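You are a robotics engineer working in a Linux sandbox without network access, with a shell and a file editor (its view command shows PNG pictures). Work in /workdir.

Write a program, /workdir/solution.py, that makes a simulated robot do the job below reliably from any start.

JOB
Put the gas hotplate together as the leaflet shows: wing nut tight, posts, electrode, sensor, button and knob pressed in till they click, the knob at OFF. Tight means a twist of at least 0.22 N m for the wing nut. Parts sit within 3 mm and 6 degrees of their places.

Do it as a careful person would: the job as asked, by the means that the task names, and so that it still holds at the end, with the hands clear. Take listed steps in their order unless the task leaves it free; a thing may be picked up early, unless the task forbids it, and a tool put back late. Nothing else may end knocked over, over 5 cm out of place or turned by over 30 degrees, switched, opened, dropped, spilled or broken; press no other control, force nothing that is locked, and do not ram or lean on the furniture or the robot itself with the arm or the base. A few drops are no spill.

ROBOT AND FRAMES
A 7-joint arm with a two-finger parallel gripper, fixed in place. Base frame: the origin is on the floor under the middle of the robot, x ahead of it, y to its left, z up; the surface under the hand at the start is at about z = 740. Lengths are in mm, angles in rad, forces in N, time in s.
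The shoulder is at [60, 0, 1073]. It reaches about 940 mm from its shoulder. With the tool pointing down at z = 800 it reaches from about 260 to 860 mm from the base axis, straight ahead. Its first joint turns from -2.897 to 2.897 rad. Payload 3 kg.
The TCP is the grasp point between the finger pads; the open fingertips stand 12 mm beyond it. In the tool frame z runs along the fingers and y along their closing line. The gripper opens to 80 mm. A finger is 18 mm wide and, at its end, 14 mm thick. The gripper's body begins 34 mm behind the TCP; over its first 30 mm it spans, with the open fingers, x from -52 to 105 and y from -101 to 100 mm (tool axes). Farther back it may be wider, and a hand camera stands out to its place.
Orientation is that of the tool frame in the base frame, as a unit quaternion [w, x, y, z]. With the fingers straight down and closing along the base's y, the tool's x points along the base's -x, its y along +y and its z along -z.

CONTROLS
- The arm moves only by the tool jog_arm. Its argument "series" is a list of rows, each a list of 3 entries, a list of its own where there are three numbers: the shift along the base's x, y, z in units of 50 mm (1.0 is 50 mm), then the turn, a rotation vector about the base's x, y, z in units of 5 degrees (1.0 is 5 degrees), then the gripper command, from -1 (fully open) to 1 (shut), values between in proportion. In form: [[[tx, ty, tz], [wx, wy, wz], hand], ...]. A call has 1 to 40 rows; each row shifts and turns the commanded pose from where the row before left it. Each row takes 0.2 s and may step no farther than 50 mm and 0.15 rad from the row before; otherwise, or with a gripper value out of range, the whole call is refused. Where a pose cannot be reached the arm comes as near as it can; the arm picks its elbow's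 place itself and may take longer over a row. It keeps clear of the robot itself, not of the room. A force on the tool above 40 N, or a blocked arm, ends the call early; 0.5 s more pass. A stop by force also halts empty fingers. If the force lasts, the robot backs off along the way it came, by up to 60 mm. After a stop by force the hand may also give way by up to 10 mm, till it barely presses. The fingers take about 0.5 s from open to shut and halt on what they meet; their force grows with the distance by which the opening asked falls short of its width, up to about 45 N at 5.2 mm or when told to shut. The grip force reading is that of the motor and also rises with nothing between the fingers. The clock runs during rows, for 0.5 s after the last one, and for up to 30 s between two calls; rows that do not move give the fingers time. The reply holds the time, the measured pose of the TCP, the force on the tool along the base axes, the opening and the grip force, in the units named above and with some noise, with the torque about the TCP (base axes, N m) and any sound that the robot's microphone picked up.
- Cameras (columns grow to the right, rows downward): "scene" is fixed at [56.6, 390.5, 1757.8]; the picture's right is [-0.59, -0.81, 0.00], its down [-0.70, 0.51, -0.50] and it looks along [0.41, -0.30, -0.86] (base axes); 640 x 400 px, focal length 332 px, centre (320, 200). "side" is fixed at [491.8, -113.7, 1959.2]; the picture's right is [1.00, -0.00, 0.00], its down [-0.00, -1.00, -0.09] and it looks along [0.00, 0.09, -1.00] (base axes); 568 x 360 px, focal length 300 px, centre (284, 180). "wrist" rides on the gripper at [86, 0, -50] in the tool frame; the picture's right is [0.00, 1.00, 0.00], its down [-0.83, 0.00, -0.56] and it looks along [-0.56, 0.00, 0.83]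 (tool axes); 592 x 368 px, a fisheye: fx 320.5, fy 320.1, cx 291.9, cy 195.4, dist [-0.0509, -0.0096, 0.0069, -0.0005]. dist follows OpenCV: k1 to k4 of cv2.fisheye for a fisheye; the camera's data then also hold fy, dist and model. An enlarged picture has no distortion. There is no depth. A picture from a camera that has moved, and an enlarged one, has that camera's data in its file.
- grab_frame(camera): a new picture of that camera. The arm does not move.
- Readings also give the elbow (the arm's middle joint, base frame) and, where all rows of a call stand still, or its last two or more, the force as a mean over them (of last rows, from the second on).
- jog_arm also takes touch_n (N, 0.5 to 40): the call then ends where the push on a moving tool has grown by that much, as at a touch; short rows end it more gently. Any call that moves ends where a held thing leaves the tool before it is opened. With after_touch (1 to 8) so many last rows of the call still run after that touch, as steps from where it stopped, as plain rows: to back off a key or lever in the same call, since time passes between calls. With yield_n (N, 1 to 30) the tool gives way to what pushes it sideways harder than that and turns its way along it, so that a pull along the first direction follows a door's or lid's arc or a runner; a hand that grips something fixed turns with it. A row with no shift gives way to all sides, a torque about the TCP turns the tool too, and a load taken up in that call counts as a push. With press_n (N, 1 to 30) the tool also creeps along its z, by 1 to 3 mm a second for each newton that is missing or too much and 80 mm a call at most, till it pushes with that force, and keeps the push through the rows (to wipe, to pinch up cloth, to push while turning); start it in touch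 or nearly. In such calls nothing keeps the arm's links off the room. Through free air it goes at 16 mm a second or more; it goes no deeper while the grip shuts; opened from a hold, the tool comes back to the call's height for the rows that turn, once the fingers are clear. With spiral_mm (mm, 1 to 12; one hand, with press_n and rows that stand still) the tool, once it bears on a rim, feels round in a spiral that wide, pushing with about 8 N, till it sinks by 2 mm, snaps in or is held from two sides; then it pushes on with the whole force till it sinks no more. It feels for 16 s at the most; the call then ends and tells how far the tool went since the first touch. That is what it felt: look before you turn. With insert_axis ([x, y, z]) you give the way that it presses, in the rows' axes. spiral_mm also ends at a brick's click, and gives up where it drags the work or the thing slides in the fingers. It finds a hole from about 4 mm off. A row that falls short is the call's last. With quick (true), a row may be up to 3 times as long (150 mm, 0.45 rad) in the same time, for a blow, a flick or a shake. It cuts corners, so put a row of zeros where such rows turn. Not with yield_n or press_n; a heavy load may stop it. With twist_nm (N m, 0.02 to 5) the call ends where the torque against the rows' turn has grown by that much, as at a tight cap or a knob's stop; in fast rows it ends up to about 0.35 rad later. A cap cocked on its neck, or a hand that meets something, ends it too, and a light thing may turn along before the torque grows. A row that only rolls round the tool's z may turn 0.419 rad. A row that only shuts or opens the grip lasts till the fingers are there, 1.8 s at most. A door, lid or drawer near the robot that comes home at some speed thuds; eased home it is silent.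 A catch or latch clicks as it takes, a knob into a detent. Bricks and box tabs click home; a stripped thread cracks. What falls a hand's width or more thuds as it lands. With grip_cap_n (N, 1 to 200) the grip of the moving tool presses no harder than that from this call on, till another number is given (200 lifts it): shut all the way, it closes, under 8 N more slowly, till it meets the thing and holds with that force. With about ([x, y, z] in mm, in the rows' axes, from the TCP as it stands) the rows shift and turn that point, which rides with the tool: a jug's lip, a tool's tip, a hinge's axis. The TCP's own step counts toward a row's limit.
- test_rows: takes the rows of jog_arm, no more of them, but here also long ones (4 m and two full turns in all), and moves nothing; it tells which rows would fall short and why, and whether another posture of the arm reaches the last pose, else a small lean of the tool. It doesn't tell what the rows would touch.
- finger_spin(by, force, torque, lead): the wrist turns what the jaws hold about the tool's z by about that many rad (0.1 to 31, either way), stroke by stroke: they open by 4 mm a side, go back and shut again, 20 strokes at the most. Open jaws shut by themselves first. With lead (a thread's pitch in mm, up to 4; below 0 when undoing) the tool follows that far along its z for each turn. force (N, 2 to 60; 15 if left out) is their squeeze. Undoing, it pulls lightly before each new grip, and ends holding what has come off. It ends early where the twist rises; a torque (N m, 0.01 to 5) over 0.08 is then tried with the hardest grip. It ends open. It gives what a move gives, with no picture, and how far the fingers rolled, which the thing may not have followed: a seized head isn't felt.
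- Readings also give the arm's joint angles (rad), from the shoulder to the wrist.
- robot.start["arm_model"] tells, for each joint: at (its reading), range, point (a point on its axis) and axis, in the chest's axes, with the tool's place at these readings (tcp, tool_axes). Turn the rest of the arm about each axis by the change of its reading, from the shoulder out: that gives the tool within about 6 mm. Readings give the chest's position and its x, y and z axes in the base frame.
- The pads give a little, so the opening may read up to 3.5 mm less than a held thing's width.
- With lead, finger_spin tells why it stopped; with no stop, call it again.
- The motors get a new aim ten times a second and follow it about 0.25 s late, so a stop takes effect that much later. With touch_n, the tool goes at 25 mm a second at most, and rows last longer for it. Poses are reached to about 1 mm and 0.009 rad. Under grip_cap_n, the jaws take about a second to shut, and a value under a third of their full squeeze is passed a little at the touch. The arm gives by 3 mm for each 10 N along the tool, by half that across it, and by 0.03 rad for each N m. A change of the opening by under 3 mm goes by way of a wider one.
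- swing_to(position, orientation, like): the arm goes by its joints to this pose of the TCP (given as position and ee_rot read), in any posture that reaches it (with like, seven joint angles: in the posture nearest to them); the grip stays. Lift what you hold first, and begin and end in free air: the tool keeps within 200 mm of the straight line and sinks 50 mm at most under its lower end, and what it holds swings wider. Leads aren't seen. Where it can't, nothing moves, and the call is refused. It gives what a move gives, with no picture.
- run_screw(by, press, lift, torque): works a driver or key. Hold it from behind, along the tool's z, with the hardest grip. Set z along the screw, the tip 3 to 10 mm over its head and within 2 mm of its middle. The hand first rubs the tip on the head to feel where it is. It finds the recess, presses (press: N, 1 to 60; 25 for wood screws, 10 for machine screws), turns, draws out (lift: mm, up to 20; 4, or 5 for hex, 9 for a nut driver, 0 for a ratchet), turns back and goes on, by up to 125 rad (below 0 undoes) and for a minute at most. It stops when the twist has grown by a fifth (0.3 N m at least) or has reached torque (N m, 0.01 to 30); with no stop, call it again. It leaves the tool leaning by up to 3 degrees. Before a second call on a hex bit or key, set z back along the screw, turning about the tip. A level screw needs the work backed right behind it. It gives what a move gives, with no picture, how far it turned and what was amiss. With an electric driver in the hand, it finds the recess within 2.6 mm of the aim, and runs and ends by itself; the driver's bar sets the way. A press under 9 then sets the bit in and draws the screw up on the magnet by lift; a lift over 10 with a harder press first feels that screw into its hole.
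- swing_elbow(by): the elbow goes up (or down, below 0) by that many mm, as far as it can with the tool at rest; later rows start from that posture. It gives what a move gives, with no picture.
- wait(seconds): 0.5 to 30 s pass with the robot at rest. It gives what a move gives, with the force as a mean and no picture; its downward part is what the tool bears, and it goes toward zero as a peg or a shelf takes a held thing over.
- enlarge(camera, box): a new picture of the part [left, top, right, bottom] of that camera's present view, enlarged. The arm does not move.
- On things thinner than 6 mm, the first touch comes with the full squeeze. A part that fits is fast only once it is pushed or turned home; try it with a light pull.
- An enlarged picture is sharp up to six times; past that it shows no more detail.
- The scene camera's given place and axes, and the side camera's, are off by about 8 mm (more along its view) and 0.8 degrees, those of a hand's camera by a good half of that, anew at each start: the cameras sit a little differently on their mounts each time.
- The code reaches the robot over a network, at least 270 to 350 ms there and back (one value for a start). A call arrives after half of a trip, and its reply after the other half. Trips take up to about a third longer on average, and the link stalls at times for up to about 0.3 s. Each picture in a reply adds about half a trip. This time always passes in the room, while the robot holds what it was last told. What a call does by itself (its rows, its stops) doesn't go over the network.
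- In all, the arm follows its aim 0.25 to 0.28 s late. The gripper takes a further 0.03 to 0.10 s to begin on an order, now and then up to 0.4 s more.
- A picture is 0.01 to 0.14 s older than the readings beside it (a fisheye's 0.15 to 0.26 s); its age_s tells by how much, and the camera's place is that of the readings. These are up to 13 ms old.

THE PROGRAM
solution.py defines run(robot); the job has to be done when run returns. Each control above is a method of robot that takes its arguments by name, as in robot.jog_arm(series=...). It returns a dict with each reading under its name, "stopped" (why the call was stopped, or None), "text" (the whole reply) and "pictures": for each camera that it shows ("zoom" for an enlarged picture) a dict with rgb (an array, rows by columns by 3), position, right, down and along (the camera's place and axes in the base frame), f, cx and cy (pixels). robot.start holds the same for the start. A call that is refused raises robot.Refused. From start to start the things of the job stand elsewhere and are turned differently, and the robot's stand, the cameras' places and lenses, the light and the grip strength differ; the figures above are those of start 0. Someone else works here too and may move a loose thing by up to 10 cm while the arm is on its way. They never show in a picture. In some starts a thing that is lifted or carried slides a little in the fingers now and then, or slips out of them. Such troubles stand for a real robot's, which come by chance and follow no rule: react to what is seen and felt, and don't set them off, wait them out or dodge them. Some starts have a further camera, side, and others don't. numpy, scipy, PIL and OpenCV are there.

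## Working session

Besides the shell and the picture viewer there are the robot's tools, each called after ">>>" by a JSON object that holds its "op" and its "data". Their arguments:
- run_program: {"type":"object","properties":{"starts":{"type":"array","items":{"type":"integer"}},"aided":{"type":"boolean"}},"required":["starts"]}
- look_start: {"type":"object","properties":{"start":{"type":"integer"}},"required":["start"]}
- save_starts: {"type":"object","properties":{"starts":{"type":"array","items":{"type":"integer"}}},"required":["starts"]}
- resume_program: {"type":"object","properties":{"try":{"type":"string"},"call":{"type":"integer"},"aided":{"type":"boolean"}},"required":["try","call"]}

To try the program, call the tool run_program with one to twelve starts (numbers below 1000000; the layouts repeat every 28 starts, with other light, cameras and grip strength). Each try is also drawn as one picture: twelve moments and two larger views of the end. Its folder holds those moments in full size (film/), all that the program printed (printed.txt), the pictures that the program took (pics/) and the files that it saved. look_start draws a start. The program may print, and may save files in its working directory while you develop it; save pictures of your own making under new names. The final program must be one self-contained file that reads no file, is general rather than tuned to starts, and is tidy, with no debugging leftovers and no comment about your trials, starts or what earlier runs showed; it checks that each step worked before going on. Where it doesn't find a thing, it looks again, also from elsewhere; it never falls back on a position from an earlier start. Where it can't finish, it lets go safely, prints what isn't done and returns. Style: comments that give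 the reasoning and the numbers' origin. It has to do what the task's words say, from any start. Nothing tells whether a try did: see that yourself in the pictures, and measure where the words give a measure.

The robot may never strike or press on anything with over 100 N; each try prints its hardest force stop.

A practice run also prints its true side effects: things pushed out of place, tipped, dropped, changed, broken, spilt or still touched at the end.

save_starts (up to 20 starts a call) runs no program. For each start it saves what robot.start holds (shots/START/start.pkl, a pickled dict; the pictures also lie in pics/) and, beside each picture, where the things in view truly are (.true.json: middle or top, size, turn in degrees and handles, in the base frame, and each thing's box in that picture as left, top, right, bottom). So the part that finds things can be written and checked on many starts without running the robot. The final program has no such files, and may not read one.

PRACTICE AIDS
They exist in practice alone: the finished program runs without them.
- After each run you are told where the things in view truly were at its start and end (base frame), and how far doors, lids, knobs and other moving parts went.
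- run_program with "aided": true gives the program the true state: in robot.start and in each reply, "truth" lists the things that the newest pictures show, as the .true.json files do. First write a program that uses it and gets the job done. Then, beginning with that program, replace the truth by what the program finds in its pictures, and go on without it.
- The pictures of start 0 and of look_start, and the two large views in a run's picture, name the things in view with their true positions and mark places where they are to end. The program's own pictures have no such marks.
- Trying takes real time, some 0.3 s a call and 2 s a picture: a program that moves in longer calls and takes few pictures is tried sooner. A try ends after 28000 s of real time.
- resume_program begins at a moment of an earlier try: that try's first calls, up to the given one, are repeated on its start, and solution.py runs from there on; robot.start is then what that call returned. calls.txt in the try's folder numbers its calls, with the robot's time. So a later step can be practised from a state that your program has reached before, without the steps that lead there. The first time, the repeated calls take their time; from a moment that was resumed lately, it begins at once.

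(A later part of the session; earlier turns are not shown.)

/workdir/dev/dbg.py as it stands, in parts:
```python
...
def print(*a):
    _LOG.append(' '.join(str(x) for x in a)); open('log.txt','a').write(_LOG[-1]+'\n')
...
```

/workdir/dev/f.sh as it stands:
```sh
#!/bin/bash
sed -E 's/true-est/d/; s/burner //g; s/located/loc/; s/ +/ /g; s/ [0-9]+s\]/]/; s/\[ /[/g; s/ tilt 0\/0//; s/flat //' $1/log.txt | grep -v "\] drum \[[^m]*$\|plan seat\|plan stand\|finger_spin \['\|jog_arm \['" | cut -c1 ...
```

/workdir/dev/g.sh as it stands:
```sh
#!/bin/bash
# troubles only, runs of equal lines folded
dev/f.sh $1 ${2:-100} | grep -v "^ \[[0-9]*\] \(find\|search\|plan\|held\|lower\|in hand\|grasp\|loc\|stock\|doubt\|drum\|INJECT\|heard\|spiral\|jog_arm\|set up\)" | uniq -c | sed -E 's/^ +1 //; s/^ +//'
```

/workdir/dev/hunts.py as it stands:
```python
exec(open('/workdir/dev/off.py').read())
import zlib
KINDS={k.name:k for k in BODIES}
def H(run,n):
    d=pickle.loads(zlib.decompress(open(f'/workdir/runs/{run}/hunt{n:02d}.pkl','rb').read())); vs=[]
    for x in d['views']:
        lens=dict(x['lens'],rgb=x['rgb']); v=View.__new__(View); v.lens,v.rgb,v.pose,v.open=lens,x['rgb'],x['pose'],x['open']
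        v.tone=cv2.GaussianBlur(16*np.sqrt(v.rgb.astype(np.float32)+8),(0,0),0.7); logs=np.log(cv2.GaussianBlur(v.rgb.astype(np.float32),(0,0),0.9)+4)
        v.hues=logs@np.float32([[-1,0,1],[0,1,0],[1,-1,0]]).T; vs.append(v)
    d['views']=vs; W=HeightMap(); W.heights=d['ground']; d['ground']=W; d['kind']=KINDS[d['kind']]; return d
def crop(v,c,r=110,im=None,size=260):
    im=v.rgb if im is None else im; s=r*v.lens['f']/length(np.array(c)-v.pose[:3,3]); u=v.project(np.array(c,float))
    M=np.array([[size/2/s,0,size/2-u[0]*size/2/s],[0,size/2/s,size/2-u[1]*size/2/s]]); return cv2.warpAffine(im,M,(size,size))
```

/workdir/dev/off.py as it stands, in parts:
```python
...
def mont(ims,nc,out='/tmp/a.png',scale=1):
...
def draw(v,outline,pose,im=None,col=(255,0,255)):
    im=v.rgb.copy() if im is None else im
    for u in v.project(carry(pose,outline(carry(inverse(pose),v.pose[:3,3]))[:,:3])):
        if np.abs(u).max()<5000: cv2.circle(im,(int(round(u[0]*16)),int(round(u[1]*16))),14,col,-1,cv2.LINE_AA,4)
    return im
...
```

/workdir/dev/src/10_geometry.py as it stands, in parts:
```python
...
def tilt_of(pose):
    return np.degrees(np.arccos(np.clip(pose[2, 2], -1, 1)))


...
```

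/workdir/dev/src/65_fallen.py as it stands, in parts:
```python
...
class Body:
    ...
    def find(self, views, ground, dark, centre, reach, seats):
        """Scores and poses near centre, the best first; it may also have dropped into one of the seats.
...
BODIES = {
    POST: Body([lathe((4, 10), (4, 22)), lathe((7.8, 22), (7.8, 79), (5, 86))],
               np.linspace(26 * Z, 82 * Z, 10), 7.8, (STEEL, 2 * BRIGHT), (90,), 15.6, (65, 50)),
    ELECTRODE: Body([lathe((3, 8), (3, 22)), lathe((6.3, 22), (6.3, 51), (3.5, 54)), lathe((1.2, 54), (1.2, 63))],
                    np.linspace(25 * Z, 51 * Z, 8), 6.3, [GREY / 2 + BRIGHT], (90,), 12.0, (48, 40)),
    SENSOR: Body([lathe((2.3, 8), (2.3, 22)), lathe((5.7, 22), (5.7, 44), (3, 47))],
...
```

>>> {"op": "run_program", "data": {"starts": [35,34,36,40], "aided": true}}

```text
start 35: the program ran to its end; ended at 933 s after 495 calls; force stops 0; side effects: none; picture: runs/037_start35/film.png
truly, at the start (base frame, mm): gas hotplate drum middle [542.0, 344.0, 784.0], turned -45.0 degrees; burner hub middle [248.0, 369.0, 754.0], turned 101.0 degrees; burner arm middle [634.0, 38.0, 747.0], turned 163.0 degrees; burner arm middle [555.0, 79.0, 747.0], turned 31.0 degrees; burner arm middle [701.0, -21.0, 747.0], turned 55.0 degrees; burner arm middle [771.0, 413.0, 747.0], turned -88.0 degrees; burner arm middle [734.0, 328.0, 747.0], turned 29.0 degrees; burner arm middle [775.0, 195.0, 762.0], turned 31.0 degrees; burner cover middle [53.0, 578.0, 745.0], turned -92.0 degrees; crepe plate middle [262.0, 676.0, 752.0], turned 131.0 degrees; wing nut middle [204.0, 460.0, 749.0], turned 104.0 degrees; plate post middle [836.0, 111.0, 788.0], turned -60.0 degrees; plate post middle [875.0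, 133.0, 788.0], turned -60.0 degrees; plate post middle [914.0, 155.0, 788.0], turned -60.0 degrees; spark electrode middle [797.0, 89.0, 776.0], turned -60.0 degrees; flame sensor middle [757.0, 67.0, 776.0], turned -60.0 degrees
truly, at the end (base frame, mm): gas hotplate drum middle [542.0, 344.0, 784.0], turned -45.0 degrees; burner hub middle [569.0, 371.0, 776.0], turned 75.0 degrees; burner arm middle [634.0, 38.0, 747.0], turned 163.0 degrees; burner arm middle [555.0, 79.0, 747.0], turned 31.0 degrees; burner arm middle [701.0, -21.0, 747.0], turned 55.0 degrees; burner arm middle [771.0, 413.0, 747.0], turned -88.0 degrees; burner arm middle [734.0, 328.0, 747.0], turned 29.0 degrees; burner arm middle [775.0, 195.0, 762.0], turned 31.0 degrees; burner cover middle [53.0, 578.0, 745.0], turned -92.0 degrees; crepe plate middle [262.0, 676.0, 752.0], turned 131.0 degrees; wing nut middle [204.0, 460.0, 749.0], turned 104.0 degrees; plate post middle [653.0, 455.0, 802.0], turned -75.0 degrees; plate post middle [600.0, 257.0, 802.0], turned -105.0 degrees; plate post middle [455.0, 402.0, 802.0], turned -90.0 degrees; spark electrode middle [518.0, 320.0, 796.0], turned -45.0 degrees; gas knob middle [136.0, 505.0, 751.0], turned 121.0 degrees
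['!!! OVER BUDGET'] drops 1 troubles 11    [495 932s] end cpu 172 mem 258

start 34: the program ran to its end; ended at 754 s after 383 calls; force stops 0; side effects: none; picture: runs/037_start34/film.png
truly, at the start (base frame, mm): gas hotplate drum middle [556.0, 1.0, 784.0], turned -92.0 degrees; burner hub middle [401.0, 198.0, 754.0], turned 108.0 degrees; burner arm middle [792.0, -93.0, 747.0], turned 68.0 degrees; burner arm middle [394.0, -237.0, 747.0], turned 9.0 degrees; burner arm middle [509.0, -411.0, 747.0], turned -172.0 degrees; burner arm middle [787.0, -365.0, 747.0], turned 101.0 degrees; burner arm middle [646.0, -258.0, 762.0], turned -160.0 degrees; burner arm middle [788.0, -211.0, 747.0], turned 172.0 degrees; burner cover middle [441.0, 551.0, 745.0], turned -90.0 degrees; crepe plate middle [637.0, 415.0, 752.0], turned -95.0 degrees; wing nut middle [441.0, 286.0, 749.0], turned 76.0 degrees; plate post middle [596.0, -331.0, 788.0], turned -91.0 degrees; plate post middle [641.0, -331.0, 788.0], turned -91.0 degrees; plate post middle [686.0, -331.0, 788.0], turned -91.0 degrees; spark electrode middle [551.0, -330.0, 776.0], turned -91.0 degrees; flame sensor middle [506.0, -330.0, 776.0], turned -91.0 degrees
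truly, at the end (base frame, mm): gas hotplate drum middle [556.0, 2.0, 784.0], turned -92.0 degrees; burner hub middle [594.0, 0.0, 776.0], turned -92.0 degrees; burner arm middle [792.0, -93.0, 747.0], turned 68.0 degrees; burner arm middle [394.0, -237.0, 747.0], turned 9.0 degrees; burner arm middle [509.0, -411.0, 747.0], turned -172.0 degrees; burner arm middle [787.0, -365.0, 747.0], turned 101.0 degrees; burner arm middle [646.0, -258.0, 762.0], turned -160.0 degrees; burner arm middle [788.0, -211.0, 747.0], turned 172.0 degrees; burner cover middle [441.0, 551.0, 745.0], turned -90.0 degrees; crepe plate middle [637.0, 415.0, 752.0], turned -95.0 degrees; wing nut middle [441.0, 286.0, 749.0], turned 76.0 degrees; plate post middle [596.0, -331.0, 788.0], turned -91.0 degrees; plate post middle [641.0, -331.0, 788.0], turned -91.0 degrees; plate post middle [686.0, -331.0, 788.0], turned -91.0 degrees; spark electrode middle [523.0, 3.0, 796.0], turned -76.0 degrees; flame sensor middle [516.0, -95.0, 746.0], turned -68.0 degrees
['!!! GAVE UP sensor', 'Not done: sensor, post, post, post, button, knob, plate'] drops 2 troubles 4    [383 754s] end cpu 203 mem 251

start 36: the program ran to its end; ended at 1041 s after 521 calls; force stops 1, the hardest at 40 N; side effects: gas button is still touched; picture: runs/037_start36/film.png
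truly, at the start (base frame, mm): gas hotplate drum middle [608.0, -5.0, 784.0], turned -88.0 degrees; burner hub middle [406.0, 236.0, 754.0], turned -171.0 degrees; burner arm middle [422.0, -216.0, 747.0], turned 90.0 degrees; burner arm middle [532.0, -418.0, 747.0], turned 85.0 degrees; burner arm middle [664.0, -422.0, 747.0], turned 149.0 degrees; burner arm middle [441.0, -345.0, 747.0], turned -66.0 degrees; burner arm middle [786.0, -255.0, 747.0], turned -152.0 degrees; burner arm middle [614.0, -247.0, 762.0], turned 84.0 degrees; burner cover middle [403.0, 548.0, 745.0], turned -72.0 degrees; crepe plate middle [617.0, 402.0, 752.0], turned -96.0 degrees; wing nut middle [378.0, 342.0, 749.0], turned -117.0 degrees; plate post middle [693.0, -344.0, 788.0], turned -88.0 degrees; plate post middle [738.0, -343.0, 788.0], turned -88.0 degrees; plate post middle [783.0, -342.0, 788.0], turned -88.0 degrees; spark electrode middle [648.0, -346.0, 776.0], turned -88.0 degrees; flame sensor middle [603.0, -347.0, 776.0], turned -88.0 degrees
truly, at the end (base frame, mm): gas hotplate drum middle [608.0, -5.0, 784.0], turned -88.0 degrees; burner hub middle [646.0, -4.0, 776.0], turned -90.0 degrees; burner arm middle [422.0, -216.0, 747.0], turned 90.0 degrees; burner arm middle [532.0, -418.0, 747.0], turned 85.0 degrees; burner arm middle [664.0, -422.0, 747.0], turned 149.0 degrees; burner arm middle [441.0, -345.0, 747.0], turned -66.0 degrees; burner arm middle [786.0, -255.0, 747.0], turned -152.0 degrees; burner arm middle [614.0, -247.0, 762.0], turned 84.0 degrees; burner cover middle [403.0, 548.0, 745.0], turned -72.0 degrees; crepe plate middle [617.0, 402.0, 752.0], turned -96.0 degrees; wing nut middle [378.0, 342.0, 749.0], turned -117.0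 degrees; plate post middle [764.0, 0.0, 802.0], turned -103.0 degrees; plate post middle [591.0, -108.0, 802.0], turned -149.0 degrees; plate post middle [584.0, 96.0, 802.0], turned 77.0 degrees; spark electrode middle [574.0, -6.0, 796.0], turned -74.0 degrees; flame sensor middle [685.0, -65.0, 796.0], turned -59.0 degrees
['!!! OVER BUDGET'] drops 2 troubles 12    [521 1037s] end cpu 247 mem 308

start 40: the program ran to its end; ended at 835 s after 407 calls; force stops 0; side effects: none; picture: runs/037_start40/film.png
truly, at the start (base frame, mm): gas hotplate drum middle [594.0, 105.0, 784.0], turned -89.0 degrees; burner hub middle [446.0, 335.0, 754.0], turned -94.0 degrees; burner arm middle [645.0, -96.0, 762.0], turned -83.0 degrees; burner arm middle [423.0, -246.0, 747.0], turned 87.0 degrees; burner arm middle [681.0, -310.0, 747.0], turned 152.0 degrees; burner arm middle [564.0, -107.0, 762.0], turned -20.0 degrees; burner arm middle [806.0, -108.0, 747.0], turned -82.0 degrees; burner arm middle [581.0, -339.0, 747.0], turned -118.0 degrees; burner cover middle [395.0, 685.0, 745.0], turned -115.0 degrees; crepe plate middle [639.0, 497.0, 752.0], turned -94.0 degrees; wing nut middle [401.0, 484.0, 749.0], turned 169.0 degrees; plate post middle [646.0, -233.0, 788.0], turned -85.0 degrees; plate post middle [690.0, -229.0, 788.0], turned -85.0 degrees; plate post middle [735.0, -225.0, 788.0], turned -85.0 degrees; spark electrode middle [601.0, -237.0, 776.0], turned -85.0 degrees; flame sensor middle [556.0, -241.0, 776.0], turned -85.0 degrees
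truly, at the end (base frame, mm): gas hotplate drum middle [594.0, 105.0, 784.0], turned -89.0 degrees; burner hub middle [632.0, 105.0, 776.0], turned -149.0 degrees; burner arm middle [645.0, -96.0, 762.0], turned -83.0 degrees; burner arm middle [423.0, -246.0, 747.0], turned 87.0 degrees; burner arm middle [681.0, -310.0, 747.0], turned 152.0 degrees; burner arm middle [564.0, -107.0, 762.0], turned -20.0 degrees; burner arm middle [806.0, -108.0, 747.0], turned -82.0 degrees; burner arm middle [581.0, -339.0, 747.0], turned -118.0 degrees; burner cover middle [395.0, 685.0, 745.0], turned -115.0 degrees; crepe plate middle [633.0, 105.0, 844.0], turned -89.0 degrees; wing nut middle [401.0, 484.0, 749.0], turned 169.0 degrees; plate post middle [572.0, 207.0, 802.0], turned 23.0 degrees; plate post middle [750.0, 107.0, 802.0], turned 5.0 degrees; plate post middle [574.0, 3.0, 802.0], turned 20.0 degrees; gas knob middle [459.0, 129.0, 811.0], turned -89.0 degrees; red spark button middle [459.0, 69.0, 808.0], turned 61.0 degrees
[] drops 3 troubles 4    [407 834s] end cpu 146 mem 249
```

```bash
cd /workdir; echo == 35; dev/f.sh runs/037_start35 120 | sed -n '/DROP/,$p' | grep -v "held\|search" | head -48; echo == 34; dev/f.sh runs/037_start34 120 | sed -n '/DROP/,$p'| grep -v "held\|search" | head -44;
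```

```text
== 35
 [83] DROP sensor hand [36. -62. 169.] from [-82. -349. 44.]
 [85] now [(array([35., -62., 58.]), 0)]
 [97] find 1 sensor 120 3 0.50 [36. -62. 54.] d [-0.7 -0.4 1.7] yaw -56.0/47 tilt 0/2
 [105] find 2 sensor 20 3 0.34 [36. -63. 54.] d [-1. -0.1 1.7] yaw -56.0/43 tilt 0/2
 [105] loc sensor [36. -63. 60.] d [-0.8 -0.3 1.7] yaw -56.0/43 tilt 0/2
 [105] grasp sensor cost 0.2 tilt 2 open 37 
 [114] in hand d [-0.5 0.3 3.1] yaw -54.0/45 tilt 1/0 w 11.1
 [115] lower 5.0 N gap 9.2 [-0.9 -1.4 0.2] w 11.1
 [116] heard: snap
 [116] spiral gap -1.8
sensor: done
 [122] loc post [5. -373. 86.] d [-1.2 0.3 -0. ] yaw -60.0/45
 [122] grasp post cost 2.0 tilt 10 open 42 
 [133] in hand d [-0.7 -0.7 -0.4] yaw -75.0/30 w 15.5
 [134] heard: snap
 [134] lower 5.0 N gap 0.6 [-2.1 -0.4 -1.8] w 15.5
post: done
 [140] loc post [49. -385. 86.] d [-1.1 -0.2 -0. ] yaw -60.0/45
 [140] grasp post cost 3.8 tilt 20 open 42 
 [151] in hand d [-0.9 1. -0.6] yaw -105.0/0 tilt 1/0 w 15.3
 [152] heard: snap
 [152] lower 5.0 N gap 0.8 [0.3 -1.2 0.2] w 15.2
post: done
 [158] loc post [92. -396. 86.] d [-1.2 -0.5 -0. ] yaw -60.0/45
 [158] grasp post cost 6.6 tilt 30 open 42 
 [169] in hand d [-0.7 0.8 1. ] yaw -90.0/15 tilt 1/0 w 15.1
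 [170] heard: snap
 [170] lower 5.0 N gap 0.3 [-0.1 0.7 -3.5] w 15.1
post: done
 [176] loc button [-236. 46. 11.] no truth
 [176] grasp button cost 8.9 tilt 20 open 44 
button: there is no free way
 [198] find 3 button 120 3 0.86 [-237. 46. 8.] no truth
 [206] find 4 button 20 3 0.70 [-238. 46. 8.] no truth
 [208] loc button [-238. 46. 11.] no truth
 [208] grasp button cost 12.7 tilt 20 open 44 
button: there is no free way
 [230] find 5 button 120 3 0.86 [-237. 45. 8.] no truth
 [238] find 6 button 20 3 0.72 [-238. 45. 8.] no truth
 [240] loc button [-238. 44. 11.] no truth
 [240] grasp button cost 16.7 tilt 20 open 44 
button: there is no free way
 [262] find 7 button 120 3 0.77 [-237. 43. 9.] no truth
 [270] find 8 button 20 3 0.76 [-238. 43. 8.] no truth
 [272] loc button [-238. 43. 11.] no truth
 [272] grasp button cost 20.7 tilt 20 open 44 
button: there is no free way
 [294] find 9 button 120 3 0.86 [-237. 42. 8.] no truth
== 34
 [47] DROP hub hand [13. -3. 177.] from [-201. 191. 31.]
 [49] now [(array([-8., 61., 36.]), 180)]
 [61] find 1 hub 120 3 0.16 [14. -106. 71.] d [-15.8 167.7 -34.3] yaw -85.0/-170 tilt 180/90
 [69] find 2 hub 120 3 0.17 [131. 2. 47.] d [-136.7 63.7 -10.8] yaw -85.0/-6 tilt 180/66
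 [77] find 3 hub 120 3 0.48 [-7. 61. 37.] d [-0.4 0.6 -0.3] yaw -85.0/30 tilt 180/0
 [85] find 4 hub 20 3 0.42 [-8. 61. 36.] d [-0. 0.7 -0.2] yaw -85.0/-137 tilt 180/1
 [85] loc hub [-7. 61. 50.] d [-0.1 0.6 -0.2] yaw -85.0/-87 tilt 180/1
 [85] grasp hub cost 4.3 tilt 1 open 80 
 [94] in hand d [0.5 0.6 -0.3] yaw -90.0/-92 tilt 179/0 w 58.1
 [95] lower 4.0 N gap 10.1 [0.9 0.1 -1.2] w 58.1
 [96] lower 8.0 N gap 8.9 [-0.1 -0.2 -1. ] w 58.1
 [97] spiral gap -2.4
hub: done
 [102] loc electrode [-32. -332. 45.] d [-0.6 1.2 0.5] yaw -91.0/-2
 [102] grasp electrode cost 2.0 tilt 0 open 38 
 [114] in hand d [-0.9 0.1 0.3] yaw -76.0/13 w 12.0
 [115] heard: snap
 [115] lower 5.0 N gap 0.2 [1.8 2. -3.2] w 12.0
electrode: done
 [121] loc sensor [-77. -333. 40.] d [-0.7 0.4 0. ] yaw -91.0/-2
 [121] grasp sensor cost 0.3 tilt 0 open 37 
 [129] INJECT
sensor: the part slipped out of the fingers
 [130] DROP sensor hand [18. -158. 140.] from [-77. -333. 43.]
 [132] now [(array([-75., -97., 6.]), 90)]
 [144] find 5 sensor 120 3 0.38 [35. -65. 46.] d [-111.5 -28.5 -41.7] yaw -68.0/7 tilt 90/7
 [152] find 6 sensor 20 3 0.17 [38. -60. 56.] d [-114.2 -32.8 -51.3] yaw -68.0/-18 tilt 90/5
 [160] find 7 sensor 120 3 0.04 [-1. -140. 108.] d [-72.7 46. -103.9] yaw -68.0/-160 tilt 90/4
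 [168] find 8 sensor 120 3 0.34 [35. -57. 48.] d [-111.1 -36.7 -43.7] yaw -68.0/-3 tilt 90/4
 [176] find 9 sensor 20 3 0.20 [38. -61. 55.] d [-114.8 -32.2 -50.8] yaw -68.0/6 tilt 90/5
 [184] find 10 sensor 120 3 0.03 [124. -344. 27.] d [-191. 254.5 -19.6] yaw -68.0/85 tilt 90/141
 [192] find 11 sensor 120 3 0.02 [137. -27. 73.] d [-215.2 -62.9 -68.2] yaw -68.0/97 tilt 90/13
 [200] find 12 sensor 120 3 0.03 [-104. -313. 35.] d [35.4 214.6 -26.9] yaw -68.0/171 tilt 90/169
 [208] find 13 sensor 120 3 0.06 [-171. -67. 52.] d [94.9 -32.9 -47.7] yaw -68.0/-64 tilt 90/4
 [216] find 14 sensor 120 3 0.05 [-95. -319. 28.] d [27.9 220.4 -20.4] yaw -68.0/-64 tilt 90/145
 [224] find 15 sensor 120 3 0.05 [21. 247. 28.] d [-109.2 -342.4 -20.3] yaw -68.0/-118 tilt 90/119
 [232] find 16 sensor 120 3 0.01 [311. -479. 1.] d [-370.8 394.9 5.4] yaw -68.0/-25 tilt 90/92
 [240] find 17 sensor 120 3 0.04 [141. 20. 69.] d [-219.7 -110. -64.7] yaw -68.0/109 tilt 90/22
 [248] find 18 sensor 120 3 0.03 [-93. -313. 23.] d [27. 216. -16.4] yaw -68.0/62 tilt 90/91
 [256] find 19 sensor 120 3 0.01 [-118. 159. 12.] d [32.2 -257.4 -5.9] yaw -68.0/-19 tilt 90/89
 [264] find 20 sensor 120 3 0.01 [458. -319. 6.] d [-525. 237.8 0.4] yaw -68.0/99 tilt 90/90
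 [272] find 21 sensor 120 3 0.00 [453. -199. 6.] d [-524.6 122. 0.4] yaw -68.0/105 tilt 90/90
 [280] find 22 sensor 120 3 0.06 [421. -547. 2.] d [-480.4 464.2 3.8] yaw -68.0/-21 tilt 90/90
 [288] find 23 sensor 120 3 0.01 [430. 91. 18.] d [-510.9 -169.1 -13. ] yaw -68.0/-102 tilt 90/51
```

```bash
cd /workdir; echo == 36; dev/f.sh runs/037_start36 120 | sed -n '/DROP button/,$p' | grep -v "held\|search" | head -50; echo == 40; dev/g.sh runs/037_start40 120; grep -h "plate at" runs/037*/log.txt
```

```text
== 36
 [213] DROP button hand [-154. -52. 130.] from [-247. 39. 20.]
 [215] now []
 [227] find 6 button 120 3 0.79 [-148. -12. 68.] no truth
 [235] find 7 button 20 3 0.66 [-148. -13. 68.] no truth
 [235] loc button [-148. -13. 66.] no truth
 [235] set upright button tilt 180
 [235] drag button cost 31.6 tilt 0 [-22.3 9. 0. ]
 [239] lower 2.0 N gap 0.7 [0.5 0. 1.5] w 0.0
 [240] press [-1.1 0.1 4.8]
button: the button was hemmed in, and has been drawn clear
 [254] find 8 button 120 3 0.80 [-169. -3. 68.] no truth
 [262] find 9 button 20 3 0.64 [-170. -3. 68.] no truth
 [262] loc button [-170. -3. 65.] no truth
 [262] set upright button tilt 180
 [262] drag button cost 21.9 tilt 0 [-11.1 4.5 0. ]
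 [266] lower 2.0 N gap 0.8 [-1.2 1.4 3.3] w 0.1
 [267] press [-0.5 1.5 2.2]
button: the button was hemmed in, and has been drawn clear
 [281] find 10 button 120 3 0.78 [-181. -0. 68.] no truth
 [289] find 11 button 20 3 0.64 [-181. -0. 68.] no truth
 [289] loc button [-181. -0. 65.] no truth
 [289] set upright button tilt 180
 [289] drag button cost 32.0 tilt 20 [-18.9 14.8 0. ]
 [293] lower 2.0 N gap 1.0 [-1.1 -0.1 0.6] w 0.2
 [294] press [0.5 1.6 2.7]
button: the button was hemmed in, and has been drawn clear
 [308] find 12 button 120 3 0.82 [-196. 14. 67.] no truth
 [316] find 13 button 20 3 0.69 [-196. 14. 67.] no truth
 [316] loc button [-196. 14. 65.] no truth
 [316] set upright button tilt 180
 [316] grasp button cost 30.6 tilt 20 open 44 
 [326] in hand no truth w 18.3
 [327] lower 1.5 N gap -6.8 [-1. 0.1 0.3] w 18.3
 [337] find 14 button 120 3 0.73 [-180. 194. 8.] no truth
 [345] find 15 button 20 3 0.54 [-180. 194. 8.] no truth
 [345] loc button [-180. 194. 5.] no truth
 [345] set upright button tilt 180
 [345] grasp button cost 19.6 tilt 30 open 44 
 [359] in hand no truth w 18.2
 [360] lower 1.5 N gap -3.9 [-0.3 -0.7 0. ] w 18.2
 [370] find 16 button 120 3 0.86 [-193. 203. 9.] no truth
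 [378] find 17 button 20 3 0.50 [-193. 203. 8.] no truth
 [378] loc button [-191. 205. 8.] no truth
 [378] set upright button tilt 78
 [378] grasp button cost 2.4 tilt 40 open 44 
button: the fingers missed the button
 [396] find 18 button 120 3 0.86 [-193. 205. 9.] no truth
 [404] find 19 button 20 3 0.51 [-192. 205. 8.] no truth
 [404] loc button [-191. 206. 8.] no truth
 [404] set upright button tilt 77
== 40
survey: done
hub: done
electrode: done
sensor: done
post: the part slipped out of the fingers
[104] DROP post hand [81. -201. 199.] from [8. -339. 77.]
[106] now [(array([100., -299., 8.]), 90)]
post: the fingers missed the post
3 post: done
button: the part slipped out of the fingers
[268] DROP button hand [-170. -30. 143.] from [-245. 98. 19.]
[270] now []
button: done
knob: the part slipped out of the fingers
[323] DROP knob hand [-155. 33. 149.] from [-257. 488. 15.]
[325] now [(array([-159., 56., 71.]), 0)]
knob: done
[365] plate at d [-0.3 0.2 -0. ] yaw -94.0/87
[388] check plate (array([-1.2, 1. , -2. ]), array([-0. , -0. , 0.4])) d [-0.6 0.6 -1.8] yaw -89.0/-90
plate: done
[407] end cpu 146 mem 249
   [365 748s] plate at true-est [-0.3  0.2 -0. ] yaw -94.0/87 tilt 0/0
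```

```bash
cd /workdir; cat > /tmp/t4.py <<'E'
exec(open('/workdir/dev/hunts.py').read())
ims=[]
for run,n,r in (('037_start36',17,22),('037_start34',4,45),('034_start6',2,45)):
    d=H(run,n); B=BODIES[d['kind']]
    F=B.find(d['views'],d['ground'],d.get('dark',d['drum'][None,:2,3]),d['centre'],d['reach'],d['seats'])
    print([(round(f[0],2),round(tilt_of(f[1]))) for f in F[:8]])
    for v in d['views']: ims.append(crop(v,d['centre'],r,size=230))
    for v in d['views']: ims.append(crop(v,d['centre'],r,draw(v,partial(contour,B.pieces),F[0][1]),size=230))
mont(ims,6)
E
python3 /tmp/t4.py; dev/f.sh runs/037_start36 200 | grep -B6 -A2 "40 N"; dev/f.sh runs/037_start36 120 | tail -22 | grep -v find
```

```text
[(np.float64(0.49), 78), (np.float64(0.48), 78), (np.float64(0.48), 78), (np.float64(0.46), 78), (np.float64(0.44), 0), (np.float64(0.44), 79), (np.float64(0.43), 79), (np.float64(0.36), 90)]
[(np.float64(0.44), 1), (np.float64(0.1), 89), (np.float64(0.1), 95), (np.float64(0.09), 96), (np.float64(0.09), 87), (np.float64(0.08), 102), (np.float64(0.08), 90), (np.float64(0.06), 90)]
[(np.float64(0.37), 15), (np.float64(0.35), 0), (np.float64(0.31), 16), (np.float64(0.16), 81), (np.float64(0.13), 95), (np.float64(0.08), 23)]
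 [442] stock flet[196 199] rack[35 -342] late[-15 408] tray[-59 -213] over[-224 559] knob[-232 468] tton[-193 205] nut[-
 [444] loc button [-193. 204. 10.] no truth
 [444] grasp button cost 1.8 tilt 0 open 44 
button: the fingers missed the button
 [457] loc button [-195. 202. 10.] no truth
 [457] grasp button cost 1.9 tilt 0 open 44 
button: the fingers missed the button
 [470] loc button [-195. 204. 10.] no truth
 [470] grasp button cost 1.9 tilt 0 open 44 
button: the fingers missed the button
 [483] loc button [-195. 204. 10.] no truth
 [483] grasp button cost 2.0 tilt 0 open 44 
button: the fingers missed the button
 [496] loc button [-193. 204. 10.] no truth
 [496] grasp button cost 1.9 tilt 0 open 44 
button: the fingers missed the button
 [509] loc button [-195. 201. 10.] no truth
 [509] grasp button cost 2.0 tilt 0 open 44 
 [514] held w 18.4
 [520] in hand no truth w 18.4
!!! OVER BUDGET
 [521] end cpu 247 mem 308
```

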